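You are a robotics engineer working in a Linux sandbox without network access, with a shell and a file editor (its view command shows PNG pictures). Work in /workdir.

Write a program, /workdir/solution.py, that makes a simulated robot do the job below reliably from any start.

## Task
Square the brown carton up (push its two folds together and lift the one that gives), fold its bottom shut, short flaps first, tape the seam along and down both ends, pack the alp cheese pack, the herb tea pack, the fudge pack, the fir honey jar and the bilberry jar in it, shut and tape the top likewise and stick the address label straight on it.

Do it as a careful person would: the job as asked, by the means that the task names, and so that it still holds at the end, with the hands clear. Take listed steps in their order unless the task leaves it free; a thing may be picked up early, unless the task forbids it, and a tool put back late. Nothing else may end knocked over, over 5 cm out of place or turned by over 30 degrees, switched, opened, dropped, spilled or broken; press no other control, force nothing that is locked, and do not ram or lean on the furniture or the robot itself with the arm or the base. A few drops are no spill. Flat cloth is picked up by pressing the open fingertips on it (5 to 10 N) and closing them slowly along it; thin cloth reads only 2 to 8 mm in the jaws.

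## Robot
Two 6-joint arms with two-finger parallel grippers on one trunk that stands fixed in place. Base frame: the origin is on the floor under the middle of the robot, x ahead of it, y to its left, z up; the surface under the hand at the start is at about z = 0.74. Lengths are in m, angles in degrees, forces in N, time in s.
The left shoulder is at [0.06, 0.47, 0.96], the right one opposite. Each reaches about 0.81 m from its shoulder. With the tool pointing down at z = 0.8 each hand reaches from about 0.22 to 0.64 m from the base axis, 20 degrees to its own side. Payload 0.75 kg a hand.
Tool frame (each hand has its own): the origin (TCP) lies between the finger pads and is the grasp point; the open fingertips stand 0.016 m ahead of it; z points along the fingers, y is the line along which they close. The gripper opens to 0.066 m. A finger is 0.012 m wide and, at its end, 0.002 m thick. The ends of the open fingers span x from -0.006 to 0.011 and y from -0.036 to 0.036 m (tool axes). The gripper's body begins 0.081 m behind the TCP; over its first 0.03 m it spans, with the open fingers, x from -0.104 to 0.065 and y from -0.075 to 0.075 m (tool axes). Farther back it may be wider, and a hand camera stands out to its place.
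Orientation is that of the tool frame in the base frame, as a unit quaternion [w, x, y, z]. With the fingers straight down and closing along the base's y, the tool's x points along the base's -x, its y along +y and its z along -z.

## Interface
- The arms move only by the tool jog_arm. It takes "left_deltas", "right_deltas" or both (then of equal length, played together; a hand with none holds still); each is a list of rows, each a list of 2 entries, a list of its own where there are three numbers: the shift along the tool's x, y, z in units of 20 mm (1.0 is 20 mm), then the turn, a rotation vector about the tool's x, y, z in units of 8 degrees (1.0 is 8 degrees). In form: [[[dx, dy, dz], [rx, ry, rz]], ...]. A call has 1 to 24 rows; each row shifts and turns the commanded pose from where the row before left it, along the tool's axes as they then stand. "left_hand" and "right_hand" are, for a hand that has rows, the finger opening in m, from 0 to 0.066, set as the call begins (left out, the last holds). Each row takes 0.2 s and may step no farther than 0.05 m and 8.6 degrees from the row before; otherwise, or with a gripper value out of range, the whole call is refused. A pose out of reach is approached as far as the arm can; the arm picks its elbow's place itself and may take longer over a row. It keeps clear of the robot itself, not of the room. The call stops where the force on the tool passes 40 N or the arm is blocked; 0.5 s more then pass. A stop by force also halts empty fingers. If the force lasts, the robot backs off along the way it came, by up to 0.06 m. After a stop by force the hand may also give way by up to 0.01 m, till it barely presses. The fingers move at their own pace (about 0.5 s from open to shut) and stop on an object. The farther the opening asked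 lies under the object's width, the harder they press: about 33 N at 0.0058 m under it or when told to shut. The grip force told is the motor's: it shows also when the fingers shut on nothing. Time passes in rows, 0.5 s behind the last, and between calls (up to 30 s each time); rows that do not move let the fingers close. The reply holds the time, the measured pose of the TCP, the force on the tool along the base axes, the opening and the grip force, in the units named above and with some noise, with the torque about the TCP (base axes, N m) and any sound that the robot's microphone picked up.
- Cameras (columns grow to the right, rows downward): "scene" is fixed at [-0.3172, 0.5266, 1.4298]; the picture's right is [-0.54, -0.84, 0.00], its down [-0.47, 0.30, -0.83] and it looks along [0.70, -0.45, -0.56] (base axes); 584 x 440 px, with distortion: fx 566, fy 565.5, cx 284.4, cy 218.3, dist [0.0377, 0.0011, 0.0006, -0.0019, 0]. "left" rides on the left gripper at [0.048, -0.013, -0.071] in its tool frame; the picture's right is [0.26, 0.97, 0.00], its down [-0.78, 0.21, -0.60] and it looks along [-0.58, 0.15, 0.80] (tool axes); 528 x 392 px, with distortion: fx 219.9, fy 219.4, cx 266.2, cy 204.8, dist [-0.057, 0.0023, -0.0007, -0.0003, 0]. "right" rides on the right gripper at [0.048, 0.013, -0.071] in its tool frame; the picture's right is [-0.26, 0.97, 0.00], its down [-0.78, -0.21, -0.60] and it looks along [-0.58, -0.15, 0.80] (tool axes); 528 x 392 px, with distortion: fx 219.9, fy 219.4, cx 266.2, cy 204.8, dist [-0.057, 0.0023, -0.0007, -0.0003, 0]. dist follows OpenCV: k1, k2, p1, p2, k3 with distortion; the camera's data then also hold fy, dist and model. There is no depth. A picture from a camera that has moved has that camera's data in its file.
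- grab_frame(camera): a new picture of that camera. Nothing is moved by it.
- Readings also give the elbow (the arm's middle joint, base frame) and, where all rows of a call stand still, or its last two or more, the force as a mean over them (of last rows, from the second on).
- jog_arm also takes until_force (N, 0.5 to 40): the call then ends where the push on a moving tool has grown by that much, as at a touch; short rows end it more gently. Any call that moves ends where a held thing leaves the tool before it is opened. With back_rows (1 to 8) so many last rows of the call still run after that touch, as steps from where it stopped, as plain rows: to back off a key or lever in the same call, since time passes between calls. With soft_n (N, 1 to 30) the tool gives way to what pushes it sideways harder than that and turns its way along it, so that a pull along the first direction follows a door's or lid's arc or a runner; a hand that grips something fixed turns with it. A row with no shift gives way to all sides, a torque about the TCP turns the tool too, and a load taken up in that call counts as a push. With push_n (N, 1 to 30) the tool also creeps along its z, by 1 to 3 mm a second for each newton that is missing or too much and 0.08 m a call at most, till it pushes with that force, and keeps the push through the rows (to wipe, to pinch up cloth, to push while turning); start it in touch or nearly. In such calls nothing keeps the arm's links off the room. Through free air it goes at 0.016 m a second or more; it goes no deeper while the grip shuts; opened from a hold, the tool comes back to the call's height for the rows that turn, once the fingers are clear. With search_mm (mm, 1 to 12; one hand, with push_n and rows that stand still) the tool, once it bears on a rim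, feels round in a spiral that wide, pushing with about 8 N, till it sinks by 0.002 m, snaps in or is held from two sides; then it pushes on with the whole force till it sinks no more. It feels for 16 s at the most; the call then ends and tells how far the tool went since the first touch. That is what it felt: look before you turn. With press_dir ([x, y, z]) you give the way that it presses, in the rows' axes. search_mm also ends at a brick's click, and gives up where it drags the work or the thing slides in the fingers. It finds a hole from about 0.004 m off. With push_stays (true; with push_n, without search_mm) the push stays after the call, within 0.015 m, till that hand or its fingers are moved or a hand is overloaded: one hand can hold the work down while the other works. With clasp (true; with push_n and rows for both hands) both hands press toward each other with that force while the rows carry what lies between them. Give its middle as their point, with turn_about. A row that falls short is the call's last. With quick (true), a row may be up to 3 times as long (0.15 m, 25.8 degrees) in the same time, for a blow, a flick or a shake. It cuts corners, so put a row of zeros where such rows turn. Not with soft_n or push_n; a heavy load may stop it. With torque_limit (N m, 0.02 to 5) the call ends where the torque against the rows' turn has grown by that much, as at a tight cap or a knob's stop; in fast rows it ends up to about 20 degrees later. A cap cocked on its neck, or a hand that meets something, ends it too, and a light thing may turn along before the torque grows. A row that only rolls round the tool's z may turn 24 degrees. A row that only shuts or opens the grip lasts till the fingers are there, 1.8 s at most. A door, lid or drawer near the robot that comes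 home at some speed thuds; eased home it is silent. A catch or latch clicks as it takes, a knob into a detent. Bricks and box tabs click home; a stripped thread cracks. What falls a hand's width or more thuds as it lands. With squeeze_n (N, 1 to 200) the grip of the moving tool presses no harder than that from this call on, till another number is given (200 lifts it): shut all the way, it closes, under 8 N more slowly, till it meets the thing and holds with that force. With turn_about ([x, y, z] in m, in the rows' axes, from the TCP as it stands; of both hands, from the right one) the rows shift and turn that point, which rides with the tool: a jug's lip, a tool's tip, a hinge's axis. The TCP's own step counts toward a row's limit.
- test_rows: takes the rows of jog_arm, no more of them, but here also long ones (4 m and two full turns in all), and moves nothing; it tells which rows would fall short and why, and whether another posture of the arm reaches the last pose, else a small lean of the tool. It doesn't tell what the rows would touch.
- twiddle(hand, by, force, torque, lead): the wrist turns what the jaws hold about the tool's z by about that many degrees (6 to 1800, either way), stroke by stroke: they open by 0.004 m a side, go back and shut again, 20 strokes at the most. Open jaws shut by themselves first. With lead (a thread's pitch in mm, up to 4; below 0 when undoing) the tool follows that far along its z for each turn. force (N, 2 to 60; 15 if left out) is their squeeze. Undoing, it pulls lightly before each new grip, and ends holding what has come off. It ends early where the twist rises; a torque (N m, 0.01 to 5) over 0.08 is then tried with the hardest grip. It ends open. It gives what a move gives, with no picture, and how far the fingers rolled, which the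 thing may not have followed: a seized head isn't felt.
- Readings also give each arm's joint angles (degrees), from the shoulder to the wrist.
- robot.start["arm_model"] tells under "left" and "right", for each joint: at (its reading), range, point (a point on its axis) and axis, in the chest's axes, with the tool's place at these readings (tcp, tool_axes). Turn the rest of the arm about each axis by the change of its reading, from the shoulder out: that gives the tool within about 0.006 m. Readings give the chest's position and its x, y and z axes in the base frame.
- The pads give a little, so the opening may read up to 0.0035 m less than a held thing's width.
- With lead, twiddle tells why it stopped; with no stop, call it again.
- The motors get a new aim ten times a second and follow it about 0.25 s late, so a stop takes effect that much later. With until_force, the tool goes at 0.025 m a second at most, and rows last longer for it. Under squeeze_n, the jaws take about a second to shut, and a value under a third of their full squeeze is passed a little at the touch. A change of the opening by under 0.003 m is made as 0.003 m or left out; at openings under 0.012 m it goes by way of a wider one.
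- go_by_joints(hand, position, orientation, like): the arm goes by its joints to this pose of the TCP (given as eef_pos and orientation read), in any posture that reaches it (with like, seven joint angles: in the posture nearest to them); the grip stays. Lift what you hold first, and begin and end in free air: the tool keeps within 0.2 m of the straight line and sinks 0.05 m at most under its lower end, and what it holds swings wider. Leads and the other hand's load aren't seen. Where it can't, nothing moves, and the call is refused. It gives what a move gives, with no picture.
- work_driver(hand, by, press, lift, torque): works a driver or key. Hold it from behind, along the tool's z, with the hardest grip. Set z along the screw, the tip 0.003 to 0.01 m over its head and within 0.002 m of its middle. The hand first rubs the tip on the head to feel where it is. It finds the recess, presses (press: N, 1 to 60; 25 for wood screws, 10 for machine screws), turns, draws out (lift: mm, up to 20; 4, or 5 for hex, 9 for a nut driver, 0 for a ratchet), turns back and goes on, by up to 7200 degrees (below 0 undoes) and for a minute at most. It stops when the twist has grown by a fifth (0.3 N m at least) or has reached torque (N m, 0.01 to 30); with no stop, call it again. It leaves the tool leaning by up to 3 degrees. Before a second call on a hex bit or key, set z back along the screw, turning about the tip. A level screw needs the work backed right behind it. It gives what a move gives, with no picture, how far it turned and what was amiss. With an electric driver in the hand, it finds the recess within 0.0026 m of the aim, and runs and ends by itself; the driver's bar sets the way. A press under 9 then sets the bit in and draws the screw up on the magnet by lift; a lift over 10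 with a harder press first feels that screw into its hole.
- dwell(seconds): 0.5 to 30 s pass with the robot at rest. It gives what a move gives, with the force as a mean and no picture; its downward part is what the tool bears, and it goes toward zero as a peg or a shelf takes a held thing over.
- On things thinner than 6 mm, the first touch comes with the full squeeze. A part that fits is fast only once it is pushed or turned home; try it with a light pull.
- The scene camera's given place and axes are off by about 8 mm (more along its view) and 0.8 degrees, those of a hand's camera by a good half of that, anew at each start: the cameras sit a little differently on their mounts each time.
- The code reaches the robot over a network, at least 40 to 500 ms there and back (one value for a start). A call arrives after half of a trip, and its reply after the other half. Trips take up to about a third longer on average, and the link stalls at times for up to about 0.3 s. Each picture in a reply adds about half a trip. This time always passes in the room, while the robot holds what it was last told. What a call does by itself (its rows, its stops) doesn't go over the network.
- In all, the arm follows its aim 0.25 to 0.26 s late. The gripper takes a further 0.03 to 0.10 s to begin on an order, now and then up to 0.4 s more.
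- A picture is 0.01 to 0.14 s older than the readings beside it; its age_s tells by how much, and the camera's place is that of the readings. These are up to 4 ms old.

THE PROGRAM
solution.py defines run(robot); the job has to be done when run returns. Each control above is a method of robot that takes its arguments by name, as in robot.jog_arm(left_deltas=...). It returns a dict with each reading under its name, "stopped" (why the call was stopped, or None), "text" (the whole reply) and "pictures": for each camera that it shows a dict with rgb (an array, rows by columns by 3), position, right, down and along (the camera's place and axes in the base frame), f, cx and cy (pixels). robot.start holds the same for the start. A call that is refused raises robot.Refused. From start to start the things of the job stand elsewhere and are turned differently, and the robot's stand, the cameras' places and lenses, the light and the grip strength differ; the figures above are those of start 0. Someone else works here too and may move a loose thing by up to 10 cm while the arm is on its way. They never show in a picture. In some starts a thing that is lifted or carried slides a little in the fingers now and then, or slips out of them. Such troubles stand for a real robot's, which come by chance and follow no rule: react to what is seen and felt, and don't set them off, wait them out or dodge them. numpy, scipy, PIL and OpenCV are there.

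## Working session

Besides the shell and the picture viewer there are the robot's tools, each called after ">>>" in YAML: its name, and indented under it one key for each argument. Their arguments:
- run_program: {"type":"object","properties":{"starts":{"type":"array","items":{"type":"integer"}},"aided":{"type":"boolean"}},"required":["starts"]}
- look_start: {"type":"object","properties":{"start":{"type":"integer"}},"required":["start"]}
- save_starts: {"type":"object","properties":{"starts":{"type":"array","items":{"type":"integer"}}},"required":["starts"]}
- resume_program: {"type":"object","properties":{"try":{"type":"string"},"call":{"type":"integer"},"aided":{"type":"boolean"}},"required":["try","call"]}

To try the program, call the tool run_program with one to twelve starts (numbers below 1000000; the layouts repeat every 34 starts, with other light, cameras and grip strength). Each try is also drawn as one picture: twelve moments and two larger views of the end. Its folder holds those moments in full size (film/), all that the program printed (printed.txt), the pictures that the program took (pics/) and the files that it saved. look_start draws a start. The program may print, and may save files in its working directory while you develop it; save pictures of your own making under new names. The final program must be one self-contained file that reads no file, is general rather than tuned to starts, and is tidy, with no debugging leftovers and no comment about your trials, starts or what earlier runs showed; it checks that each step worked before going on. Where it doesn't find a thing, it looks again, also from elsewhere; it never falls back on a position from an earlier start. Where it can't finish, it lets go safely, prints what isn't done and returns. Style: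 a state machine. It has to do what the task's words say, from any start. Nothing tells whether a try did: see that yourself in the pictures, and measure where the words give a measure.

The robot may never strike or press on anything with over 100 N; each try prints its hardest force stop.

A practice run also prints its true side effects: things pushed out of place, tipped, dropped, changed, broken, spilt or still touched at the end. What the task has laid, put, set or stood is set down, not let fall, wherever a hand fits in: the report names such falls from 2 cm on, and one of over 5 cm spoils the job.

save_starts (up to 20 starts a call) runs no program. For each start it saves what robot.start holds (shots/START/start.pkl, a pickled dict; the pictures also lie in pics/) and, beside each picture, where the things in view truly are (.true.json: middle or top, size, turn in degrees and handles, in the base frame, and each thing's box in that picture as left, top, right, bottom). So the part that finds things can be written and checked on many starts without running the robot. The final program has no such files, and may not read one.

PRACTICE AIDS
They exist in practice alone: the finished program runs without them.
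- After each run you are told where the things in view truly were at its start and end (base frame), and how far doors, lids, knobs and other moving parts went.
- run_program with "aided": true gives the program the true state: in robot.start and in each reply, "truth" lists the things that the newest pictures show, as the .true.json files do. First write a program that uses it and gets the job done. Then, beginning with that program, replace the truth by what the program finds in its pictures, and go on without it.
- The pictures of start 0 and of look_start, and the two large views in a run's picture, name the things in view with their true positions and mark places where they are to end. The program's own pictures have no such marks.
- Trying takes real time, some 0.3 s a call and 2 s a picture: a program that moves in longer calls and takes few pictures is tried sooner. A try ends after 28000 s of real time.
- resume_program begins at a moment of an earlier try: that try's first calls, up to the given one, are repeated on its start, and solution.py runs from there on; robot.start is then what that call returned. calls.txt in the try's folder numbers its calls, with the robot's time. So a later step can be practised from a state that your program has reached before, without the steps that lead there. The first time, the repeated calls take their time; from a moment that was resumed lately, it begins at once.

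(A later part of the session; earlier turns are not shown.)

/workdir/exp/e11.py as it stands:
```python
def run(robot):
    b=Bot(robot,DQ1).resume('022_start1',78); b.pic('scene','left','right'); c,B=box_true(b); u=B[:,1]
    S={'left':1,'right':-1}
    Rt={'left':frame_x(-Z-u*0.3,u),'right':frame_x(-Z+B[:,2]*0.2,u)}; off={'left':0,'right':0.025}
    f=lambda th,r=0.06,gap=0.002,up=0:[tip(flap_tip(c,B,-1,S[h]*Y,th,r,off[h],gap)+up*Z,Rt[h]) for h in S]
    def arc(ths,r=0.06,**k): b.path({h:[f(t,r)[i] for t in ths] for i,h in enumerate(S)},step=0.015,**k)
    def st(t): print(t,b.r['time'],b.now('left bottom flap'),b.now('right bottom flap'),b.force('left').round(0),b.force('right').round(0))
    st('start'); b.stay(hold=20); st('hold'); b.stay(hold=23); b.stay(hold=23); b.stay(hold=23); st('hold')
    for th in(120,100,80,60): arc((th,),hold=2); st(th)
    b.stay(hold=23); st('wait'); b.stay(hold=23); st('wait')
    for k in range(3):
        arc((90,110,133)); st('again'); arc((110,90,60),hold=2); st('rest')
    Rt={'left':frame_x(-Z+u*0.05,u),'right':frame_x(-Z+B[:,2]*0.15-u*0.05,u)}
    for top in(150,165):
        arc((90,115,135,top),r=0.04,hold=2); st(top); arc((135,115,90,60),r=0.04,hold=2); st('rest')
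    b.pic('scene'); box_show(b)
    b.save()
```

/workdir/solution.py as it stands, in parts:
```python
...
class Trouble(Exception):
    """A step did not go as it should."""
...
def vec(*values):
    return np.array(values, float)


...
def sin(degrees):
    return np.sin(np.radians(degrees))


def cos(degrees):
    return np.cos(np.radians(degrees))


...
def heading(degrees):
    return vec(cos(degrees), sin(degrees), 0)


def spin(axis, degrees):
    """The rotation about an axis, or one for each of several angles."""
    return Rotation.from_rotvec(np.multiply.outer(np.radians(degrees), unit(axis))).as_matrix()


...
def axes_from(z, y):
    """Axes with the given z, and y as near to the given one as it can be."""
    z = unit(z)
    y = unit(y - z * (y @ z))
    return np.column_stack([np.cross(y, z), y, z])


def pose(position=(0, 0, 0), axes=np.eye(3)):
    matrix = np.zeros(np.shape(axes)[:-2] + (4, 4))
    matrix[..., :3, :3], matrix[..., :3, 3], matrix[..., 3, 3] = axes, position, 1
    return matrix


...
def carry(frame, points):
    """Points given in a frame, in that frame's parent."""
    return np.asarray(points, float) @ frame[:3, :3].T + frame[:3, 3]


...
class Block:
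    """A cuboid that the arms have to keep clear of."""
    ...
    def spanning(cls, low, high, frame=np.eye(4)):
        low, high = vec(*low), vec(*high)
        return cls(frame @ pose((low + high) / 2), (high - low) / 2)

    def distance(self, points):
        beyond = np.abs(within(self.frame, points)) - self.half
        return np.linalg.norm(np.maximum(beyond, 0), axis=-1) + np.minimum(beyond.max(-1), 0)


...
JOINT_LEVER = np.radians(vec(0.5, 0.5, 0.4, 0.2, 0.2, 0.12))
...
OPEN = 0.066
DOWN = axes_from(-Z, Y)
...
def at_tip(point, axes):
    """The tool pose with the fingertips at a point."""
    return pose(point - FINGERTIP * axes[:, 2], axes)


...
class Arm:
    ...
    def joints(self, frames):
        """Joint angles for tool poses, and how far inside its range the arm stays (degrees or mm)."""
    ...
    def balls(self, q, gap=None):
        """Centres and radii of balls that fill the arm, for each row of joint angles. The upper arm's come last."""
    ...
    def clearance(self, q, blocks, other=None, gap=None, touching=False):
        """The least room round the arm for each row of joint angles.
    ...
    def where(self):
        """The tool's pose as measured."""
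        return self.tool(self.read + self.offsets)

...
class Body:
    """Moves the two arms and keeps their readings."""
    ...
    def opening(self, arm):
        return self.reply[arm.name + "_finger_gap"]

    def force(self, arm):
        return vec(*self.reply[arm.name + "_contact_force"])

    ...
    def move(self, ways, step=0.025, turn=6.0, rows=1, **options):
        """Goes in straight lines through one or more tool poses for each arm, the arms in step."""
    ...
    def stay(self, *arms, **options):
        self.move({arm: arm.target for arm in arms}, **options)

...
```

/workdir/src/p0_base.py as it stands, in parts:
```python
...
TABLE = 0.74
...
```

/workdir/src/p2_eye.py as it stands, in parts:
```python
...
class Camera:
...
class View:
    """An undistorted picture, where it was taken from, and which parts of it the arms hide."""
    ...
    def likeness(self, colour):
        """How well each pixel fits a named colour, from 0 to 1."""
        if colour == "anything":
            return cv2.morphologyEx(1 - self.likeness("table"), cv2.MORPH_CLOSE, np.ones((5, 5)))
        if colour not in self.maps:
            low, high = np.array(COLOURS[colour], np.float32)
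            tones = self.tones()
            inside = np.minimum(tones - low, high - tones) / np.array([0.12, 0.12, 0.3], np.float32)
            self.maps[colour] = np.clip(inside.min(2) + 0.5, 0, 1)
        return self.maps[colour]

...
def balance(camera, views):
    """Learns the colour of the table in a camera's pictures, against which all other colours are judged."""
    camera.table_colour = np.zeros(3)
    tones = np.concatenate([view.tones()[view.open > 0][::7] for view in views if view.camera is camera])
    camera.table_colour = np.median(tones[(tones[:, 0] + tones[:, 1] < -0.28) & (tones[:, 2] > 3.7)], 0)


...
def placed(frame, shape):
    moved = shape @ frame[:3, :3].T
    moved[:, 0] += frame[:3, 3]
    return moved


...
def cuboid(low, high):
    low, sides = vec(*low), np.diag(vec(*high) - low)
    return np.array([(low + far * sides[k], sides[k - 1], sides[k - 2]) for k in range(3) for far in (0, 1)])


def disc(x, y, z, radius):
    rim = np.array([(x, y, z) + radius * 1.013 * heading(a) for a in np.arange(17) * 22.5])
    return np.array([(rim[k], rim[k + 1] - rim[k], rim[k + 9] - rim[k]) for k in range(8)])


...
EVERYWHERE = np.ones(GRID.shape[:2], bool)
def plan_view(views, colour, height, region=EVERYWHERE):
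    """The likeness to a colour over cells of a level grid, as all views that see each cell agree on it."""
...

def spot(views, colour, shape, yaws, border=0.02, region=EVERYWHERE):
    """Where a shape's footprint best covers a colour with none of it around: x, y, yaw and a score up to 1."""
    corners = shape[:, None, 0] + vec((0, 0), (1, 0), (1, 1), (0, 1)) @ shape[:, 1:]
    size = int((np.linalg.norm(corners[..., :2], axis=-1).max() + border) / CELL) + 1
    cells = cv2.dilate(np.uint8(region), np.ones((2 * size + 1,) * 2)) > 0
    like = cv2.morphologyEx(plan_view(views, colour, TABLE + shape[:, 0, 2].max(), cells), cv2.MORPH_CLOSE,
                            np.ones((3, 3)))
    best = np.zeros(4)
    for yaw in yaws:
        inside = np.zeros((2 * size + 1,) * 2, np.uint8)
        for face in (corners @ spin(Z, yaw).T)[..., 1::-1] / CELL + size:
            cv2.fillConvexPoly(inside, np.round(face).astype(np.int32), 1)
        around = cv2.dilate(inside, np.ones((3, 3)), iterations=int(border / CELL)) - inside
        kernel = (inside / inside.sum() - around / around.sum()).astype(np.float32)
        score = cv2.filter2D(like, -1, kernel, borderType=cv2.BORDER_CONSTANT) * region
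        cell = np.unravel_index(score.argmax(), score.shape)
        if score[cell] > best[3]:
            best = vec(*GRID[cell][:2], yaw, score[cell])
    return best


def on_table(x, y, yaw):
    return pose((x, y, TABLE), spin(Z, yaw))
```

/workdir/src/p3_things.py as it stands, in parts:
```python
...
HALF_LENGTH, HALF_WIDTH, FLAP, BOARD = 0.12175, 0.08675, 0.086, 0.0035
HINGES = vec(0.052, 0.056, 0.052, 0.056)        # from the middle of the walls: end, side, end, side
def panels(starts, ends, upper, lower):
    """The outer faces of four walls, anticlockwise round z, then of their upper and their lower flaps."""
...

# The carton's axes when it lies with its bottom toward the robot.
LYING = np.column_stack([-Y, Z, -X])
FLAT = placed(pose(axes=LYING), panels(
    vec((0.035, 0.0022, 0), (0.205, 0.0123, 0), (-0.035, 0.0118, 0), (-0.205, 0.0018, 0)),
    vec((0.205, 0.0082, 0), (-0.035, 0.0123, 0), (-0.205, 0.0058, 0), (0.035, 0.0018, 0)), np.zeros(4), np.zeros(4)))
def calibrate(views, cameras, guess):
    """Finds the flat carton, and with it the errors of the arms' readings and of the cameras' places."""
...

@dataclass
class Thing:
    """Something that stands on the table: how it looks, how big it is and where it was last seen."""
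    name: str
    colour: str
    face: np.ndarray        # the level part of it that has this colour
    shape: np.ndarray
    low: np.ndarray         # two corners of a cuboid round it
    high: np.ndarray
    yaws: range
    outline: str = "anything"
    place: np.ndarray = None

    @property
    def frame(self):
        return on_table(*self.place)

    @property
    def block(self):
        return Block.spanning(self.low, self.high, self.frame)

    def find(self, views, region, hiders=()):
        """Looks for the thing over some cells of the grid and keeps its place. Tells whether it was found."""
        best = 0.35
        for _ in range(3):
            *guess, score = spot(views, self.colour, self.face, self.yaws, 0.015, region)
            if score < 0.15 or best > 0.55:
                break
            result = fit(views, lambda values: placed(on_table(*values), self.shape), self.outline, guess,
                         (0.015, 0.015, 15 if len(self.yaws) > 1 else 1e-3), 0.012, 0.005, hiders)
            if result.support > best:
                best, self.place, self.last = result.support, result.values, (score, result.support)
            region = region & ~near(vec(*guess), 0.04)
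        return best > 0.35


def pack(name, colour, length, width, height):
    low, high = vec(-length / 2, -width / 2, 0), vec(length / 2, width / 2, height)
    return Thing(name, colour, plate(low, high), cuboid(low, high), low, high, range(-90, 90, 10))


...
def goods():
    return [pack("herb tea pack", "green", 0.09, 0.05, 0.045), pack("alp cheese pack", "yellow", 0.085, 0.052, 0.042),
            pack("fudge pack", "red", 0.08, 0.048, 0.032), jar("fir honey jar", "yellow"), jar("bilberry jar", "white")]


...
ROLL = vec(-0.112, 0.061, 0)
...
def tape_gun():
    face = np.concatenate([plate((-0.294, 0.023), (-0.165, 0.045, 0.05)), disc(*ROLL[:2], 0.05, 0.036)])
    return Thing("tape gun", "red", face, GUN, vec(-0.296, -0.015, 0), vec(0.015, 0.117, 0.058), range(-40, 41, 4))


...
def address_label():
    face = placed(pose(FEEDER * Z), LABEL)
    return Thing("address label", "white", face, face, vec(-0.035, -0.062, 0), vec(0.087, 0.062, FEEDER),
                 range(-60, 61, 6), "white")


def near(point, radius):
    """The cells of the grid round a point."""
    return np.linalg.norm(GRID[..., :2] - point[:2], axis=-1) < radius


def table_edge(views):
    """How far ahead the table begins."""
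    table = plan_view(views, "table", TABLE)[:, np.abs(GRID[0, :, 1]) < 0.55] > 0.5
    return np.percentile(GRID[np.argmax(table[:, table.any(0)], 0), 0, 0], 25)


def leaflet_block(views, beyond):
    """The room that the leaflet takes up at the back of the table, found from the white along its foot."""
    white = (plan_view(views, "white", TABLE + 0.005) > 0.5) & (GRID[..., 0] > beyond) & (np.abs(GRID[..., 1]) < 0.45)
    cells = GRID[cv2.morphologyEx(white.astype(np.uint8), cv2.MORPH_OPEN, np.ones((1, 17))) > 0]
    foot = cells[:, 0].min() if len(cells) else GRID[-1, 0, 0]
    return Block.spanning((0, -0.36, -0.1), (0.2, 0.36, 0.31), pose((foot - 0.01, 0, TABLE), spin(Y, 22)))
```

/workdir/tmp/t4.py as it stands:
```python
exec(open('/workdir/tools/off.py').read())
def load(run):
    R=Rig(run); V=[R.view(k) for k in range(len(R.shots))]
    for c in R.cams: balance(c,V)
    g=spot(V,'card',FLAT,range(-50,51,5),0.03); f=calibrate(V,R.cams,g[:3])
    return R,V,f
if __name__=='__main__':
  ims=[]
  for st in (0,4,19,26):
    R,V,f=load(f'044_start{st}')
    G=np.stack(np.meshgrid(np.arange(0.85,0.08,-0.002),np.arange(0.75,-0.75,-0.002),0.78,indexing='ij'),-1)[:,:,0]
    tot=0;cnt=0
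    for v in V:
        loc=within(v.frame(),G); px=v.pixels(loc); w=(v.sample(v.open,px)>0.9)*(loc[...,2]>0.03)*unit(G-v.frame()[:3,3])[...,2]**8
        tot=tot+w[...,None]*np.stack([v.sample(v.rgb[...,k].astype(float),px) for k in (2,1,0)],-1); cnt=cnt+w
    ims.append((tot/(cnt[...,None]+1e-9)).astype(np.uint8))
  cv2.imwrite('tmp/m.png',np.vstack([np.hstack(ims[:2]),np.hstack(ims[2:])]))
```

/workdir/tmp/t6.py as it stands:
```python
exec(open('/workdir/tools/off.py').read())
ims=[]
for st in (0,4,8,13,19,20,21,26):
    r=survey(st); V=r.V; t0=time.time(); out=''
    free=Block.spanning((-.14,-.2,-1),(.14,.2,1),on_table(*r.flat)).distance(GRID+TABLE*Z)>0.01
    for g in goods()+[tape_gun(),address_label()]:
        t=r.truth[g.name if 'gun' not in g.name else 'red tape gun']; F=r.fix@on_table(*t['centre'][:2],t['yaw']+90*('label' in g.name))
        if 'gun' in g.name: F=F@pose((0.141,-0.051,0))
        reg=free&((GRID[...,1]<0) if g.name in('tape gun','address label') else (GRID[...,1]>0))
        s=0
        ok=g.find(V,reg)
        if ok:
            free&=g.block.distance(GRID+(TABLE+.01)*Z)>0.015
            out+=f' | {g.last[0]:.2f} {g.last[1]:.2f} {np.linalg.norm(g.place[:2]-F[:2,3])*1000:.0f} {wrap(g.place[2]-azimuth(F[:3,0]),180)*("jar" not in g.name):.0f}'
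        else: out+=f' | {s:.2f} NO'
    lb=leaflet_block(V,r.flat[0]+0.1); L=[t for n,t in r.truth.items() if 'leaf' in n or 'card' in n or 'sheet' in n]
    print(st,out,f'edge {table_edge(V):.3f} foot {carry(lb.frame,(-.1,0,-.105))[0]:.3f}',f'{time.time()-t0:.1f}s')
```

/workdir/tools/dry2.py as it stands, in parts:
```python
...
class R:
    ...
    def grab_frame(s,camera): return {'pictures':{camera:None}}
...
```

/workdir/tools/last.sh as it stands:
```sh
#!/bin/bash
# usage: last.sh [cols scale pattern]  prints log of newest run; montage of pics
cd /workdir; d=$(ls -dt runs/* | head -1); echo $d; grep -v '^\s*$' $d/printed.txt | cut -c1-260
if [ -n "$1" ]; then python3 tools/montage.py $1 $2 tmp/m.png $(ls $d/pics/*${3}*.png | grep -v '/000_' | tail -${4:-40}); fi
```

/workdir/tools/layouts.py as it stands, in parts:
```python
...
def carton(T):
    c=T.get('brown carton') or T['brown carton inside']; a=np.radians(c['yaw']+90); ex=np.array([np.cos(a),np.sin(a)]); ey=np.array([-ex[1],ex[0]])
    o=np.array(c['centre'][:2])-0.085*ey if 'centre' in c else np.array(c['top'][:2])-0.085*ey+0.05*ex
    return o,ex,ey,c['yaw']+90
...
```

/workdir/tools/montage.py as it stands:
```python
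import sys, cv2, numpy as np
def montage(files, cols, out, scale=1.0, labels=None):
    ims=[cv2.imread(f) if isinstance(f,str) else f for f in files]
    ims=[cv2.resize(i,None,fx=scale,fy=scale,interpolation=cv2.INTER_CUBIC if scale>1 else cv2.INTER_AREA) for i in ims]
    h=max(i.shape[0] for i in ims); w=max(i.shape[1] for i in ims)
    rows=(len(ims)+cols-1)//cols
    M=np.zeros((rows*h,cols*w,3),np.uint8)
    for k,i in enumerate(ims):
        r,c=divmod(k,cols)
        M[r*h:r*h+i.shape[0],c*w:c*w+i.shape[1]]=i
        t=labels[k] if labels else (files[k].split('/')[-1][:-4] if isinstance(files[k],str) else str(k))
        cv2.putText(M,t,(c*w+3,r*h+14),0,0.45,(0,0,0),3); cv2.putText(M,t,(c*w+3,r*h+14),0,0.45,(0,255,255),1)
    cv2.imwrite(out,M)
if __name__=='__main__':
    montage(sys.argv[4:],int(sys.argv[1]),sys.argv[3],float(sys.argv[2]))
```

View /workdir/tmp/m.png

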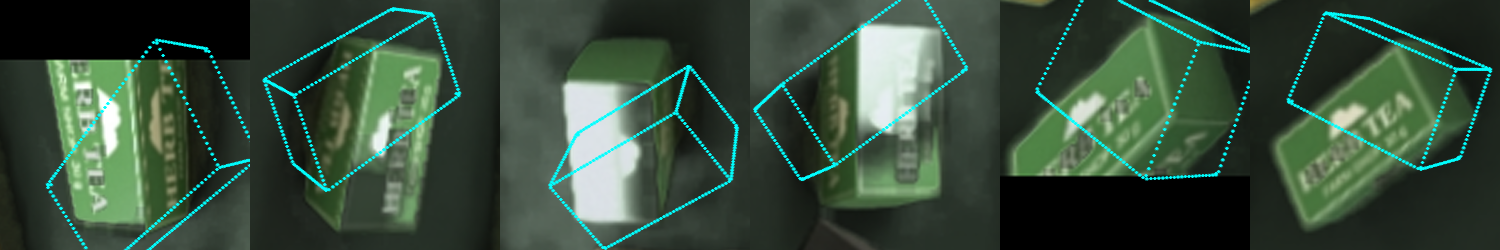

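```bash
cd /workdir; python3 - <<'E'
s=open('src/p2_eye.py').read()
a=s.index('    like = cv2.morphologyEx(plan_view'); b=s.index('    best = np.zeros(4)')
s=s[:a]+'''    tinted, solid = (plan_view(views, name, TABLE + shape[:, 0, 2].max(), cells) for name in (colour, outline))
    like = np.minimum(cv2.dilate(tinted, np.ones((5, 5))), solid)
'''+s[b:]
s=s.replace('def spot(views, colour, shape, yaws, border=0.02, region=EVERYWHERE):','def spot(views, colour, outline, shape, yaws, border, region=EVERYWHERE):')
s=s.replace('''        if colour == "anything":
            return cv2.morphologyEx(1 - self.likeness("table"), cv2.MORPH_CLOSE, np.ones((5, 5)))
        if colour not in self.maps:
''','''        if colour == "anything" and colour not in self.maps:
            self.maps[colour] = cv2.morphologyEx(1 - self.likeness("table"), cv2.MORPH_CLOSE, np.ones((5, 5)))
        if colour not in self.maps:
''')
open('src/p2_eye.py','w').write(s)
s=open('src/p3_things.py').read()
s=s.replace('spot(views, self.colour, self.face,','spot(views, self.colour, self.outline, self.face,')
s=s.replace('disc(*ROLL[:2], 0.05, 0.036)','disc(*ROLL[:2], 0.05, 0.048)')
open('src/p3_things.py','w').write(s)
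E
sed -i "s/spot(V,'card',FLAT/spot(V,'card','card',FLAT/" tmp/t4.py; python3 tmp/t6.py; sed -n 1,200p exp/e12.py; cat exp/e11b.py | head -20
```

```text
0  | 0.61 0.59 3 2 | 0.42 0.79 2 0 | 0.66 0.83 3 -1 | 0.68 0.94 1 0 | 0.66 0.66 1 -0 | 0.70 0.58 5 -1 | 0.79 0.76 4 -0 edge 0.220 foot 0.640 9.6s
4  | 0.60 0.55 1 1 | 0.32 0.53 1 0 | 0.62 0.75 2 0 | 0.80 0.68 3 -0 | 0.70 0.88 3 -0 | 0.67 0.64 10 0 | 0.87 0.83 3 -0 edge 0.205 foot 0.590 9.8s
8  | 0.52 0.82 4 -0 | 0.50 0.78 4 0 | 0.50 0.81 2 -0 | 0.53 0.52 2 -0 | 0.66 0.88 3 -0 | 0.69 0.56 8 -1 | 0.87 0.80 3 0 edge 0.195 foot 0.660 9.0s
13  | 0.34 0.42 1 -12 | 0.71 0.89 3 1 | 0.73 0.85 4 1 | 0.65 0.74 3 -0 | 0.68 0.80 4 -0 | 0.65 0.63 10 1 | 0.85 0.83 3 0 edge 0.195 foot 0.600 9.2s
19  | 0.58 0.62 1 -0 | 0.68 0.73 1 1 | 0.77 0.77 2 0 | 0.80 0.55 1 -0 | 0.73 0.81 4 0 | 0.58 0.65 5 0 | 0.86 0.79 0 0 edge 0.330 foot 0.750 8.0s
20  | 0.51 0.62 2 -0 | 0.46 0.64 2 -1 | 0.70 0.60 2 -1 | 0.70 0.59 3 -0 | 0.72 0.82 1 0 | 0.60 0.46 4 -1 | 0.86 0.89 6 -0 edge 0.220 foot 0.630 10.4s
21  | 0.45 0.70 4 1 | 0.38 0.84 2 1 | 0.71 0.89 3 0 | 0.73 0.69 4 0 | 0.71 0.47 3 -0 | 0.67 0.48 10 -0 | 0.84 0.74 4 0 edge 0.230 foot 0.665 11.2s
26  | 0.67 0.67 5 -0 | 0.50 0.60 5 0 | 0.72 0.82 2 0 | 0.76 0.94 5 -0 | 0.52 0.77 3 0 | 0.68 0.58 11 1 | 0.84 0.62 5 1 edge 0.225 foot 0.645 9.1s
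def run(robot):
    b=Bot(robot,DQ1).resume('022_start1',84); b.pic('scene','left','right'); c,B=box_true(b); u,v=B[:,1],B[:,2]
    def st(t): print(t,b.force('left').round(0),b.force('right').round(0),end=''); box_show(b)
    RL=lambda a:frame(-Z-u*0.55-v*np.tan(np.radians(a)),v); RR=frame(-Z+v*0.7,v)
    def L(th,r=0.058,gap=0.002,up=0):
        R=RL(np.interp(th,[30,90],[25,0])); return tip(flap_tip(c,B,-1,Z,th,r,0.05,gap)+up*Z-0.03*R[:,1],R)
    def Rr(th,r=0.065,gap=0.002,up=0): return tip(flap_tip(c,B,-1,-Z,th,r,-0.04,gap)+up*Z,RR)
    b.by('left',(0,0,0.03)); 
    b.jgo({'left':ik('left',*L(0,0.07,0.02,0.07),b.qt['left'])[0],'right':ik('right',*Rr(0,0.075,0.02,0.07),b.qt['right'])[0]},left_hand=0.058)
    b.both(L(0,0.06,0.015),Rr(0,0.07,0.015),hold=1); b.pic('scene'); st('pre')
    for th in(10,20,35,50,65,80,90):
        n=lambda s:np.cos(np.radians(th))*s*v+np.sin(np.radians(th))*Z; f=2+th/15
        b.both(L(th),Rr(th),step=0.01,hold=1,F={'left':-f*n(1),'right':-f*n(-1)}); st(th)
        if b.now('back bottom flap')<th-30: break
    b.pic('scene','left','right'); b.show()
    b.save()
def run(robot):
    b=Bot(robot,DQ1).resume('022_start1',74); b.pic('scene','left','right'); c,B=box_true(b); u=B[:,1]
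    S={'left':1,'right':-1}
    Rt={'left':frame_x(-Z-u*0.2,u),'right':frame_x(-Z+B[:,2]*0.2,u)}; off={'left':0,'right':0.025}
    f=lambda th,r=0.06,gap=0.002,up=0:[tip(flap_tip(c,B,-1,S[h]*Y,th-(10 if h=='left' else 0),r,off[h],gap)+up*Z,Rt[h]) for h in S]
    def arc(ths,r=0.06,**k): b.path({h:[f(t,r)[i] for t in ths] for i,h in enumerate(S)},step=0.015,**k)
    def st(t): print(t,b.r['time'],b.now('left bottom flap'),b.now('right bottom flap'))
    for n in(0.5,0.5,1,1,2,3):
        arc((110,130),hold=1); st('in')
        for k in range(int(np.ceil(n))): b.take(robot.dwell(seconds=min(30,30*n))); b.n+=1
        b.stay(); st('held'); arc((110,90,68),hold=2); st('   rest')
    b.pic('scene'); b.take(robot.dwell(seconds=30)); b.n+=1; b.stay(); st('later')
    b.save()
```

```bash
cd /workdir; python3 - <<'E'
s=open('src/p3_things.py').read()
a=s.index("# The carton's axes when it lies")
s=s[:a]+'''@dataclass
class Carton:
    """The opened carton. Its frame lies in the middle of the walls, with x along the seam and z out of one end.

    The flaps at that end, folded in by the angles in upper, are those at +x, +y, -x and -y.
    """
    frame: np.ndarray
    shear: float = 90.0
    upper: np.ndarray = field(default_factory=lambda: np.zeros(4))
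    lower: np.ndarray = field(default_factory=lambda: np.zeros(4))

    @property
    def corners(self):
        return vec((1,), (1,), (-1,), (-1,)) * HALF_LENGTH * X + vec((-1,), (1,), (1,), (-1,)) * HALF_WIDTH * heading(self.shear)

    @property
    def shape(self):
        return placed(self.frame, panels(self.corners, np.roll(self.corners, -1, 0), self.upper, self.lower))

    @property
    def blocks(self):
        half = vec(HALF_LENGTH + HALF_WIDTH * abs(cos(self.shear)), HALF_WIDTH, HINGES[1]) + BOARD / 2
        return [Block(self.frame, half)] + self.panel_blocks[4:]

    @property
    def panel_blocks(self):
        return [Block(pose(corner + (a + b) / 2, axes_from(np.cross(a, b), b)),
                      vec(np.linalg.norm(a), np.linalg.norm(b), BOARD) / 2) for corner, a, b in self.shape]

    def outward(self, flap):
        return self.frame[:3, :3] @ heading(90 * flap)

    def normal(self, flap, angle):
        """Straight out of the outer face of one of the upper flaps, when that is folded by an angle."""
        return cos(angle) * self.outward(flap) + sin(angle) * self.frame[:3, 2]

    def on_flap(self, flap, angle, radius, along=0.0, off=0.0):
        """A point over a flap's middle plane: radius from its crease, along the crease (x or y) and off the plane."""
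        hinge = heading(90 * flap) * (HALF_LENGTH, HALF_WIDTH, 0) + HINGES[flap] * Z + along * (X if flap % 2 else Y)
        return carry(self.frame, hinge) + radius * self.normal(flap, angle + 90) + off * self.normal(flap, angle)

    def found(self, views, hiders, shift, turn, shear, flaps):
        """The carton as it shows in some views, given how far each of its measures may be off, and the fit."""
        def model(values):
            frame = pose(self.frame[:3, 3] + (*values[:2], 0), spin(Z, values[2]) @ self.frame[:3, :3])
            return Carton(frame, self.shear + values[3], self.upper + values[4:], self.lower)

        spread = np.maximum(np.r_[shift, shift, turn, shear, np.zeros(4) + flaps], 1e-4)
        result = fit(views, lambda values: model(values).shape, "card", np.zeros(8), spread,
                     max(2 * shift, 0.02), 0.008, hiders, creases=True)
        return model(result.values), result


'''+s[a:]
open('src/p3_things.py','w').write(s)
E
cat > src/p4_cell.py <<'E'


# ---------------------------------------------------------------- the workplace

# Joint angles from which either hand's camera looks over its half of the table.
SURVEY = vec((90, 14, 128, -104, 63, -80), (81, -3, 118, -69, 50, -117), (73, 2, 128, -50, 52, 11),
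             (70, 0, 114, -16, 56, 21), (15, 0, 106, 6, 97, 0), (11, 2, 107, -22, 80, -89),
             (25, 38, 62, 15, 105, -79), (38, 29, 54, 31, 87, 115), (14, 25, 84, 57, 78, 101),
             (8, 25, 107, 83, 65, 94), (0, 19, 83, 33, 86, 72))
UNSEEN = [Block.spanning((-1, -1, 0), (1, 1, 0.85)), Block.spanning((0.57, -0.35, 0), (1, 0.35, 0.95)),
          Block.spanning((0.63, -0.35, 0), (1, 0.35, 1.07))]
RESTING = vec(15, -15, 110, 0, 85, 15)


class Cell:
    """The robot and what it knows about the things on its table."""

    def __init__(self, robot):
        self.robot = robot
        self.body = Body(robot)
        self.left, self.right = self.arms = self.body.arms
        self.cameras = {name: Camera(name, arm) for name, arm in
                        (("left", self.left), ("right", self.right), ("scene", None))}
        self.goods, self.gun, self.label = goods(), tape_gun(), address_label()
        self.loose = []             # the things that stand on the table
        self.fixed = UNSEEN
        self.edge = self.flat = self.carton = None

    def blocks(self, *but, carton=True):
        """What the arms have to keep clear of."""
        things = [thing.block for thing in self.loose if not any(thing is other for other in but)]
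        if carton and self.carton:
            things += self.carton.blocks
        elif carton and self.flat is not None:
            things.append(Block.spanning((-0.142, -0.205, 0), (0.142, 0.205, 0.013), on_table(*self.flat)))
        return self.fixed + things

    def hiders(self, *but):
        shapes = [placed(thing.frame, cuboid(thing.low, thing.high) if thing is self.label else thing.shape)
                  for thing in self.loose if not any(thing is other for other in but)]
        return np.concatenate(shapes) if shapes else ()

    def travel(self, goals, gaps=None, **options):
        self.body.travel(goals, self.blocks(), gaps, **options)

    def snap(self, *names):
        gaps = [self.body.opening(arm) for arm in self.arms]
        return [View(self.cameras[name], self.robot.grab_frame(camera=name)["pictures"][name], self.arms, gaps)
                for name in names]

    def rate(self, arm, ways, blocks, gap=None, touching=True, other=None):
        """For ways (lists of tool poses): a cost that grows as reach or room run short, and their joint angles."""
        ways = np.asarray(ways)
        q, margins = arm.joints(ways.reshape(-1, 4, 4))
        q, margins = q.reshape(len(ways), -1, 6), margins.reshape(len(ways), -1).min(1)
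        swing = np.abs(np.diff(q, axis=1, prepend=q[:, :1])).max((1, 2))
        fine = (margins > 0) & (swing < 60)
        room = np.full(len(ways), -1.0)
        if fine.any():
            room[fine] = arm.clearance(q[fine].reshape(-1, 6), blocks, other, gap, touching).reshape(fine.sum(), -1).min(1)
        costs = np.maximum(1 - margins / 12, 0) ** 2 + 2 * np.maximum(1 - room / 0.016, 0) ** 2
        return np.where(fine & (room > -0.004), costs, np.inf), q

    def choose(self, arm, way, options, blocks, dislike=lambda *option: 0, **conditions):
        """Of several options, the one for which the arm follows way(*option) most easily."""
        options = list(options)
        costs, q = self.rate(arm, [way(*option) for option in options], blocks, **conditions)
        costs += [dislike(*option) for option in options] + 0.3 * np.linalg.norm((q[:, 0] - arm.aim) * JOINT_LEVER, axis=1)
        if not np.isfinite(costs.min()):
            raise Trouble(f"the {arm.name} arm has no way to get there")
        return options[np.argmin(costs)]

    def vantage(self, arm, point, distance, azimuths, elevations=(40, 50, 60), other=None):
        """A tool pose from which the hand's camera sees a point, clear of its own fingers."""
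        eye, sight = vec(0.048, 0.013 * arm.mirror, -0.071), axes_from(vec(-0.25, -0.065 * arm.mirror, 0.97), Y)

        def way(toward, elevation, roll, farther):
            ray = -cos(elevation) * heading(toward) - sin(elevation) * Z
            axes = axes_from(ray, heading(toward + 90)) @ spin(Z, roll) @ sight.T
            return [pose(point - distance * farther * ray - axes @ eye, axes)]

        options = itertools.product(azimuths, elevations, range(0, 360, 45), (1, 1.2))
        return way(*self.choose(arm, way, options, self.blocks(), lambda *option: option[3] / 2,
                                gap=OPEN, touching=False, other=other))[0]

    def look(self, point, distance, azimuths, **options):
        """Pictures of a point from the scene camera and from the hands given, each from one of its azimuths."""
        goals, other = {}, None
        for arm in self.arms:
            if arm not in azimuths:
                other = arm.balls(arm.aim)
        for arm, choices in azimuths.items():
            goals[arm] = self.vantage(arm, point, distance, choices, other=other, **options)
            other = arm.balls(arm.joints(goals[arm])[0], OPEN)
        self.travel(goals, {arm: OPEN for arm in goals})
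        return self.snap(*(arm.name for arm in goals), "scene")

    def look_round(self, point, distance=0.33):
        return self.look(point, distance, {self.left: range(60, 141, 20), self.right: range(-140, -59, 20)})

    def survey(self):
        """Looks over the whole table, learns the errors of arms and cameras, and finds everything."""
        views = []
        for k, q in enumerate(SURVEY):
            self.travel({arm: q for arm in self.arms}, {arm: OPEN for arm in self.arms})
            views += self.snap("left", "right", *["scene"] * (k == 5))
        for camera in self.cameras.values():
            balance(camera, views)
        *guess, score = spot(views, "card", "card", FLAT, range(-50, 51, 5), 0.03)
        result = calibrate(views, list(self.cameras.values()), guess)
        if score < 0.3 or result.support < 0.4:
            raise Trouble("the flat carton was not found")
        for arm in self.arms:
            arm.aim = arm.read + arm.offsets
        self.flat, self.edge = result.values[:3], table_edge(views)
        leaflet = leaflet_block(views, self.flat[0] + 0.1)
        self.loose = []
        for thing in self.goods + [self.gun, self.label]:
            free = (GRID[..., 0] > self.edge) & (leaflet.distance(GRID + TABLE * Z) > 0.01)
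            for block in self.blocks()[len(self.fixed):]:
                free &= block.distance(GRID + (TABLE + 0.005) * Z) > 0.012
            side = np.sign(GRID[..., 1] - self.flat[1]) == (-1 if thing is self.gun or thing is self.label else 1)
            if not (thing.find(views, free & side) or thing.find(views, free)):
                raise Trouble(f"the {thing.name} was not found")
            self.loose.append(thing)
        self.fixed = [leaflet]

    def find_flat(self):
        views = self.look_round(on_table(*self.flat)[:3, 3], 0.36)
        *guess, _ = spot(views, "card", "card", FLAT, self.flat[2] + np.arange(-40, 41, 5), 0.03, near(self.flat, 0.2))
        result = fit(views, lambda values: placed(on_table(*values), FLAT), "card", guess, (0.02, 0.02, 5), 0.025,
                     hiders=self.hiders())
        if result.support < 0.4:
            raise Trouble("the flat carton was not found")
        self.flat = result.values
E
sed -i 's/^@dataclass\nclass Thing/XX/' src/p3_things.py
cat > tools/mk.sh <<'E'
#!/bin/bash
cd /workdir; cat src/p[0-9]_*.py src/dev.py exp/$1.py > solution.py; python3 -m pyflakes solution.py 2>/dev/null | grep -v -e 'imported but unused' -e 'redefinition' | head; python3 -c "import ast;ast.parse(open('solution.py').read())"
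E
cat > exp/d1.py <<'E'
def main(robot):
    c=Cell(robot); b=c.body; c.survey(); print(robot.n,b.reply['time'],c.flat,c.edge,[a.offsets for a in c.arms])
    def hands(p,z,gap=0.04):
        F=on_table(*p); return {a:at_tip(carry(F,(0.02,-a.mirror*0.11,z)),spin(Z,p[2])@DOWN) for a in c.arms}
    for f,d in((8,(0.05,0,0)),(14,(0.04,0,-10))):
        p=c.flat.copy(); c.travel(hands(p,0.05),{a:0.04 for a in c.arms})
        b.move(hands(p,0.011),step=0.01); b.stay(*c.arms,rows=3,push={a:-f*Z for a in c.arms}); print([(a.tip,b.force(a)) for a in c.arms])
        b.move(hands(p+d,0.011),step=0.006,turn=1.5); print([(a.tip,b.force(a)) for a in c.arms]); b.move(hands(p+d,0.05),step=0.01,push={a:0*Z for a in c.arms})
        c.find_flat(); t=robot.truth['brown carton']; print(f,d,c.flat-p,t['centre'],t['yaw'])
E
bash tools/mk.sh d1
```

```text
(no output)
```

>>> run_program:
  starts: [4]
  aided: true

```text
start 4: the program ran to its end; ended at 97 s after 55 calls; force stops 0; side effects: none; picture: runs/045_start4/film.png
truly, at the start (base frame, m): brown carton middle [0.271, 0.074, 0.742], turned -78.0 degrees; alp cheese pack middle [0.249, 0.256, 0.761], turned 179.0 degrees; brown carton inside top [0.222, 0.064, 0.828], turned -78.0 degrees; herb tea pack middle [0.317, 0.451, 0.762], turned -71.0 degrees; fudge pack middle [0.364, 0.299, 0.756], turned -11.0 degrees; fir honey jar middle [0.474, 0.462, 0.764], turned -168.0 degrees; bilberry jar middle [0.515, 0.333, 0.764], turned -174.0 degrees; address label middle [0.265, -0.484, 0.815], turned -121.0 degrees; brown carton back top flap middle [0.402, -0.072, 0.752], turned to 0.0 degrees (shut 90.0, open 0.0); brown carton back wall middle [0.305, -0.092, 0.752], turned to 178.0 degrees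 (shut 90.0, open 0.0); brown carton front top flap middle [0.368, 0.095, 0.742], turned to 0.0 degrees (shut 90.0, open 0.0); brown carton left top flap middle [0.357, 0.128, 0.749], turned to 0.0 degrees (shut 90.0, open 0.0); brown carton left wall middle [0.264, 0.109, 0.749], turned to 2.0 degrees (shut 90.0, open 0.0); brown carton back bottom flap middle [0.209, -0.112, 0.752], turned to 0.0 degrees (shut 90.0, open 0.0); brown carton left bottom flap middle [0.171, 0.089, 0.749], turned to 0.0 degrees (shut 90.0, open 0.0); leaflet middle [0.702, 0.076, 0.873], turned -95.0 degrees
truly, at the end (base frame, m): alp cheese pack middle [0.249, 0.256, 0.761], turned 179.0 degrees; brown carton inside top [0.31, 0.074, 0.828], turned -85.0 degrees; herb tea pack middle [0.317, 0.451, 0.762], turned -71.0 degrees; fudge pack middle [0.364, 0.299, 0.756], turned -11.0 degrees; fir honey jar middle [0.474, 0.462, 0.764], turned -168.0 degrees; bilberry jar middle [0.515, 0.333, 0.764], turned -174.0 degrees; address label middle [0.265, -0.484, 0.815], turned -121.0 degrees; brown carton left wall middle [0.356, 0.113, 0.749], turned to 2.0 degrees (shut 90.0, open 0.0); brown carton back wall middle [0.374, -0.091, 0.752], turned to 178.0 degrees (shut 90.0, open 0.0); brown carton left top flap middle [0.451, 0.122, 0.749], turned to 0.0 degrees (shut 90.0, open 0.0); brown carton front top flap middle [0.458, 0.087, 0.742], turned to 0.1 degrees (shut 90.0, open 0.0); brown carton back top flap middle [0.472, -0.082, 0.752], turned to 0.0 degrees (shut 90.0, open 0.0); brown carton back bottom flap middle [0.275, -0.099, 0.752], turned to 0.0 degrees (shut 90.0, open 0.0); brown carton right bottom flap middle [0.282, -0.134, 0.745], turned to -0.0 degrees (shut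 90.0, open 0.0); brown carton left bottom flap middle [0.262, 0.105, 0.749], turned to 0.0 degrees (shut 90.0, open 0.0); brown carton front bottom flap middle [0.261, 0.07, 0.742], turned to 0.0 degrees (shut 90.0, open 0.0)
truly, parts that move: brown carton back top flap turns from 90 (shut) to 0 (open) degrees: 0 at the start, 0 to 0 on the way, 0 at the end; brown carton back wall turns from 90 (shut) to 0 (open) degrees: 178 at the start, 178 to 178 on the way, 178 at the end; brown carton front top flap turns from 90 (shut) to 0 (open) degrees: 0 at the start, 0 to 0.1 on the way, 0.1 at the end; brown carton left top flap turns from 90 (shut) to 0 (open) degrees: 0 at the start, 0 to 0 on the way, 0 at the end; brown carton left wall turns from 90 (shut) to 0 (open) degrees: 2 at the start, 2 to 2 on the way, 2 at the end; brown carton back bottom flap turns from 90 (shut) to 0 (open) degrees: 0 at the start, 0 to 0 on the way, 0 at the end; brown carton left bottom flap turns from 90 (shut) to 0 (open) degrees: 0 at the start, 0 to 0 on the way, 0 at the end; brown carton front bottom flap turns from 90 (shut) to 0 (open) degrees: 0 at the start, 0 to 0 on the way, 0 at the end
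```

```bash
cd /workdir; bash tools/last.sh; cat tools/layouts.py | head -30; ls shots | tr '\n' ' '
```

```text
runs/045_start4
37 53.6 [ 0.292 -0.006 11.873] 0.2049999999999999 [array([-0.692, -0.383,  0.755,  0.016, -0.899, -3.434]), array([-1.328, -0.494,  0.368,  3.015, -1.002, -0.917])]
[(array([0.289, 0.108, 0.752]), array([-0.4,  2.7, 20.8])), (array([ 0.336, -0.111,  0.754]), array([ 2.1,  0.8, 24.5]))]
[(array([0.331, 0.107, 0.752]), array([-12.8,  10.5,  21.1])), (array([ 0.381, -0.112,  0.754]), array([ -9.6, -11.5,  21.9]))]
8 (0.05, 0, 0) [ 0.045 -0.001  0.342] [0.315, 0.074, 0.742] -78.0
[(array([0.333, 0.106, 0.752]), array([ 4.3, -3.4, 28.1])), (array([ 0.381, -0.109,  0.754]), array([ 2.7,  3.6, 30. ]))]
[(array([0.377, 0.103, 0.752]), array([-16. ,  11.6,  27.4])), (array([ 0.395, -0.115,  0.753]), array([-10.1,  -7.9,  25.3]))]
14 (0.04, 0, -10) [ 0.033  0.003 -7.293] [0.315, 0.074, 0.742] -78.0
calls 55 real 91s cpu 12s
import json,glob,numpy as np
def layout(s):
    T={}
    for f in glob.glob(f'/workdir/shots/{s}/pics/*.true.json'):
        for t in json.load(open(f))['things']: T[t['name']]=t
    return T
def carton(T):
    c=T.get('brown carton') or T['brown carton inside']; a=np.radians(c['yaw']+90); ex=np.array([np.cos(a),np.sin(a)]); ey=np.array([-ex[1],ex[0]])
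    o=np.array(c['centre'][:2])-0.085*ey if 'centre' in c else np.array(c['top'][:2])-0.085*ey+0.05*ex
    return o,ex,ey,c['yaw']+90
GOODS=['alp cheese pack','herb tea pack','fudge pack','fir honey jar','bilberry jar']
0 1 10 11 12 13 14 15 16 17 18 19 2 20 21 22 23 24 25 26 27 28 29 3 30 31 32 33 4 5 6 7 8 9 
```

```bash
cd /workdir; grep -v '^\s*$' runs/016_start1/printed.txt | cut -c1-200 | grep -v '^    ' | head -24; python3 - <<'E'
import pickle,numpy as np
L=pickle.load(open('/workdir/runs/016_start1/log.pkl','rb'))
for e in L:
    if 'qc' in e and e['n']<26:
        r=e['read']; T={t['name']:t for t in r.get('truth',[])}
        print(e['n'],r['left_eef_pos'],r['right_eef_pos'],T.get('brown carton left wall',{}).get('now'),T.get('brown carton',{}).get('centre'))
E
```

```text
[2] table |l p=[0.413 0.22 0.756] e=[-2 1 4] [0 0 -0] F=[-12 10 18] g=0.0 |r p=[0.377 -0.22 0.752] e=[0 0 0] [-0 0 -0] F=[-2 -2 2] g=0.0
0.7409289325167132 0.7371874840869795
[4] in |l p=[0.417 0.212 0.758] e=[2 -1 2] [-0 -0 -0] F=[-6 13 13] g=0.0 |r p=[0.377 -0.213 0.76 ] e=[1 1 2] [0 -0 1] F=[-6 -15 5] g=0.0
heights 0.0022 0.0081
11 [-5.23 15.66 10.59] [ -0.56 -13.91  -1.26] 10.2
[8] 15 |l p=[0.417 0.212 0.756] e=[2 -1 0] [0 -0 -1] F=[-5 13 6] g=0.0 |r p=[0.377 -0.206 0.802] e=[1 2 -0] [0 0 1] F=[-0 -10 -2] g=0.0
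[9] 30 |l p=[0.418 0.212 0.756] e=[3 -1 0] [-0 -0 -1] F=[-4 12 8] g=0.0 |r p=[0.376 -0.188 0.844] e=[0 3 1] [-0 -0 0] F=[-2 -5 -2] g=0.0
[10] 45 |l p=[0.415 0.196 0.755] e=[5 6 0] [0 -0 0] F=[2 12 9] g=0.0 |r p=[0.368 -0.187 0.877] e=[-2 2 -1] [-0 -0 0] F=[3 -2 -1] g=0.0
[11] 60 |l p=[0.402 0.164 0.754] e=[2 2 0] [0 -0 0] F=[1 9 8] g=0.0 |r p=[0.357 -0.184 0.904] e=[-3 1 -1] [-0 0 0] F=[4 -1 0] g=0.0
[12] 72 |l p=[0.397 0.14 0.753] e=[7 7 0] [0 -0 1] F=[-1 7 5] g=0.0 |r p=[0.346 -0.182 0.917] e=[-3 1 -2] [0 0 1] F=[4 -0 0] g=0.0
[13] 84 |l p=[0.397 0.128 0.753] e=[7 5 0] [-0 -0 1] F=[-4 16 12] g=0.0 |r p=[0.345 -0.158 0.921] e=[-2 0 -4] [-1 1 1] F=[-2 -5 2] g=0.0
[14] down |l p=[0.397 0.127 0.753] e=[7 4 0] [-0 -0 0] F=[-3 10 10] g=0.0 |r p=[0.346 -0.158 0.921] e=[-1 1 -4] [-0 1 0] F=[-1 -4 13] g=0.0
[18] 100 |r p=[0.344 -0.112 0.921] e=[-4 -0 -3] [-0 1 0] F=[-2 -3 9] g=0.0
[19] 115 |r p=[0.346 -0.069 0.909] e=[-2 -0 -2] [-0 0 0] F=[1 -1 10] g=0.0
[20] 130 |r p=[0.343 -0.038 0.873] e=[-4 -7 -14] [-2 1 0] F=[-3 -6 7] g=0.0
[21] 140 |r p=[0.353 -0.015 0.872] e=[6 -5 6] [0 -0 -0] F=[-2 -11 19] g=0.0
[22] 150 |r p=[0.361 0.007 0.871] e=[13 -0 29] [2 -2 -1] F=[-2 -15 29] g=0.0
[25] 135 |r p=[0.346 -0.023 0.868] e=[-1 -3 -9] [-1 0 0] F=[3 4 -1] g=0.0
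[26] 120 |r p=[0.346 -0.058 0.896] e=[-2 -2 -8] [-1 1 0] F=[2 4 -3] g=0.0
[27] 105 |r p=[0.347 -0.096 0.921] e=[-1 1 0] [-0 -0 0] F=[2 3 -0] g=0.0
[28] 90 |r p=[0.346 -0.14 0.927] e=[-1 1 0] [0 -0 0] F=[3 4 -2] g=0.0
1 [0.4111, 0.2171, 0.8002] [0.369, -0.2185, 0.806] 2.0 [0.418, 0.085, 0.742]
2 [0.4085, 0.217, 0.7522] [0.3709, -0.2185, 0.753] 2.0 [0.418, 0.085, 0.742]
3 [0.409, 0.2168, 0.7525] [0.3724, -0.2166, 0.7602] 2.0 [0.418, 0.085, 0.742]
4 [0.4119, 0.209, 0.7543] [0.3717, -0.2118, 0.761] 2.0 [0.417, 0.085, 0.742]
6 [0.4128, 0.2089, 0.7545] [0.3705, -0.2109, 0.7839] 2.8 [0.418, 0.085, 0.748]
7 [0.4132, 0.2088, 0.7545] [0.3707, -0.2095, 0.7851] 10.2 [0.418, 0.084, 0.742]
8 [0.4126, 0.2088, 0.7524] [0.3716, -0.2058, 0.803] 15.3 [0.421, 0.084, 0.743]
9 [0.4128, 0.2086, 0.7523] [0.3718, -0.1883, 0.8449] 31.3 [0.421, 0.083, 0.742]
10 [0.4084, 0.1925, 0.751] [0.3633, -0.1877, 0.8774] 40.0 [0.416, 0.065, 0.747]
11 [0.3928, 0.1591, 0.7495] [0.3516, -0.1841, 0.9037] 58.7 [0.403, 0.031, 0.744]
12 [0.3855, 0.1345, 0.7484] [0.3403, -0.182, 0.9169] 68.8 [0.394, 0.005, 0.744]
13 [0.3854, 0.1232, 0.7482] [0.3395, -0.1582, 0.9216] 82.5 [0.394, -0.006, 0.743]
14 [0.3852, 0.122, 0.7482] [0.3405, -0.1575, 0.9214] 83.2 [0.394, -0.007, 0.743]
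16 [0.2954, 0.3005, 0.9904] [0.3403, -0.1578, 0.9215] None [0.394, -0.007, 0.742]
18 [0.2948, 0.3015, 0.9901] [0.3376, -0.111, 0.922] None [0.394, -0.007, 0.742]
19 [0.2945, 0.3016, 0.99] [0.3391, -0.0681, 0.9109] None [0.394, -0.007, 0.742]
20 [0.2942, 0.3018, 0.9902] [0.3367, -0.0362, 0.8761] 135.0 [0.388, -0.029, 0.742]
21 [0.2941, 0.3019, 0.9901] [0.3462, -0.0127, 0.8755] 135.0 [0.394, -0.005, 0.742]
22 [0.2939, 0.302, 0.9901] [0.3531, 0.0096, 0.8743] 135.0 [0.396, 0.018, 0.742]
25 [0.2937, 0.3021, 0.9902] [0.339, -0.021, 0.8712] 127.0 None
```

```bash
cd /workdir; grep -v '^\s*$' runs/016_start1/printed.txt | cut -c1-230 | tail -4; grep -v '^\s*$' runs/019_start1/printed.txt | cut -c1-150 | tail -12; grep -h 'exp\|resume' runs/0{17,18,19,20,21,22}_start1/solution.py | grep 'resume(' | grep -v def | cut -c1-80; cat exp/e11.py | sed -n 2,20p
```

```text
[28] 90 |r p=[0.346 -0.14 0.927] e=[-1 1 0] [0 -0 0] F=[3 4 -2] g=0.0
    backB=0 backT=0 backW=91 frontB=1 leftB=0 leftW=89 rightB=-0 rightT=-0
    backB=0 backT=0 backW=91 leftB=0 leftT=0 leftW=89 rightB=-0 [0.397, 0.022, 0.742] -94.0 0
    backB=0 backT=0 backW=91 leftB=0 leftT=0 leftW=89 rightB=-0 [0.397, 0.022, 0.742] -94.0 0
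    open 25 up front [0.4, 0.042, 0.751] 4 108.1 [-3.  5.  3.] [-4. -9. 10.]
    up front [0.401, 0.044, 0.754] 6 108.7 [-0.  2. -2.] [ 4. -1. -4.]
    wait front [0.4, 0.044, 0.754] 6 108.9 [ 1.  2. -2.] [ 4. -1. -3.]
    end front [0.4, 0.06, 0.742] 0 109.3 [ 3. -2. -2.] [ 4.  2. -3.]
    shut 25 up front [0.406, 0.059, 0.749] 3 110.8 [-3.  5.  3.] [ -4. -12.  23.]
    up front [0.397, 0.063, 0.75] 4 111.6 [-0.  2. -2.] [ 5.  1. -3.]
    wait front [0.399, 0.065, 0.75] 4 111.9 [-0.  2. -2.] [ 4. -0. -3.]
    end front [0.401, 0.07, 0.742] 0 108.2 [ 2. -1. -3.] [ 4.  2. -3.]
    shut 50 up front [0.401, 0.07, 0.742] 0 119.1 [-3.  4.  2.] [-4. -5.  1.]
    up front [0.401, 0.07, 0.742] 0 118.9 [ 0.  1. -3.] [-1. -2. -3.]
    wait front [0.401, 0.07, 0.742] 0 119.2 [ 0.  1. -2.] [ 0. -2. -3.]
    end front [0.396, 0.088, 0.742] 0 117.7 [-0. -1. -3.] [-1.  0. -2.]
    b=Bot(robot,DQ1).resume('016_start1',32); b.pic('left','right','scene'); c,B
    b=Bot(robot,DQ1).resume('016_start1',32); b.pic('left','right','scene'); c,B
    b=Bot(robot,DQ1).resume('016_start1',32); b.pic('left','right','scene'); c,B
    b=Bot(robot,DQ1).resume('016_start1',32); b.pic('left','right','scene'); c,B
    b=Bot(robot,DQ1).resume('016_start1',32); b.pic('left','right','scene'); c,B
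    b=Bot(robot,DQ1).resume('016_start1',32); b.pic('left','right','scene'); c,B
    b=Bot(robot,DQ1).resume('022_start1',78); b.pic('scene','left','right'); c,B=box_true(b); u=B[:,1]
    S={'left':1,'right':-1}
    Rt={'left':frame_x(-Z-u*0.3,u),'right':frame_x(-Z+B[:,2]*0.2,u)}; off={'left':0,'right':0.025}
    f=lambda th,r=0.06,gap=0.002,up=0:[tip(flap_tip(c,B,-1,S[h]*Y,th,r,off[h],gap)+up*Z,Rt[h]) for h in S]
    def arc(ths,r=0.06,**k): b.path({h:[f(t,r)[i] for t in ths] for i,h in enumerate(S)},step=0.015,**k)
    def st(t): print(t,b.r['time'],b.now('left bottom flap'),b.now('right bottom flap'),b.force('left').round(0),b.force('right').round(0))
    st('start'); b.stay(hold=20); st('hold'); b.stay(hold=23); b.stay(hold=23); b.stay(hold=23); st('hold')
    for th in(120,100,80,60): arc((th,),hold=2); st(th)
    b.stay(hold=23); st('wait'); b.stay(hold=23); st('wait')
    for k in range(3):
        arc((90,110,133)); st('again'); arc((110,90,60),hold=2); st('rest')
    Rt={'left':frame_x(-Z+u*0.05,u),'right':frame_x(-Z+B[:,2]*0.15-u*0.05,u)}
    for top in(150,165):
        arc((90,115,135,top),r=0.04,hold=2); st(top); arc((135,115,90,60),r=0.04,hold=2); st('rest')
    b.pic('scene'); box_show(b)
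    b.save()
```

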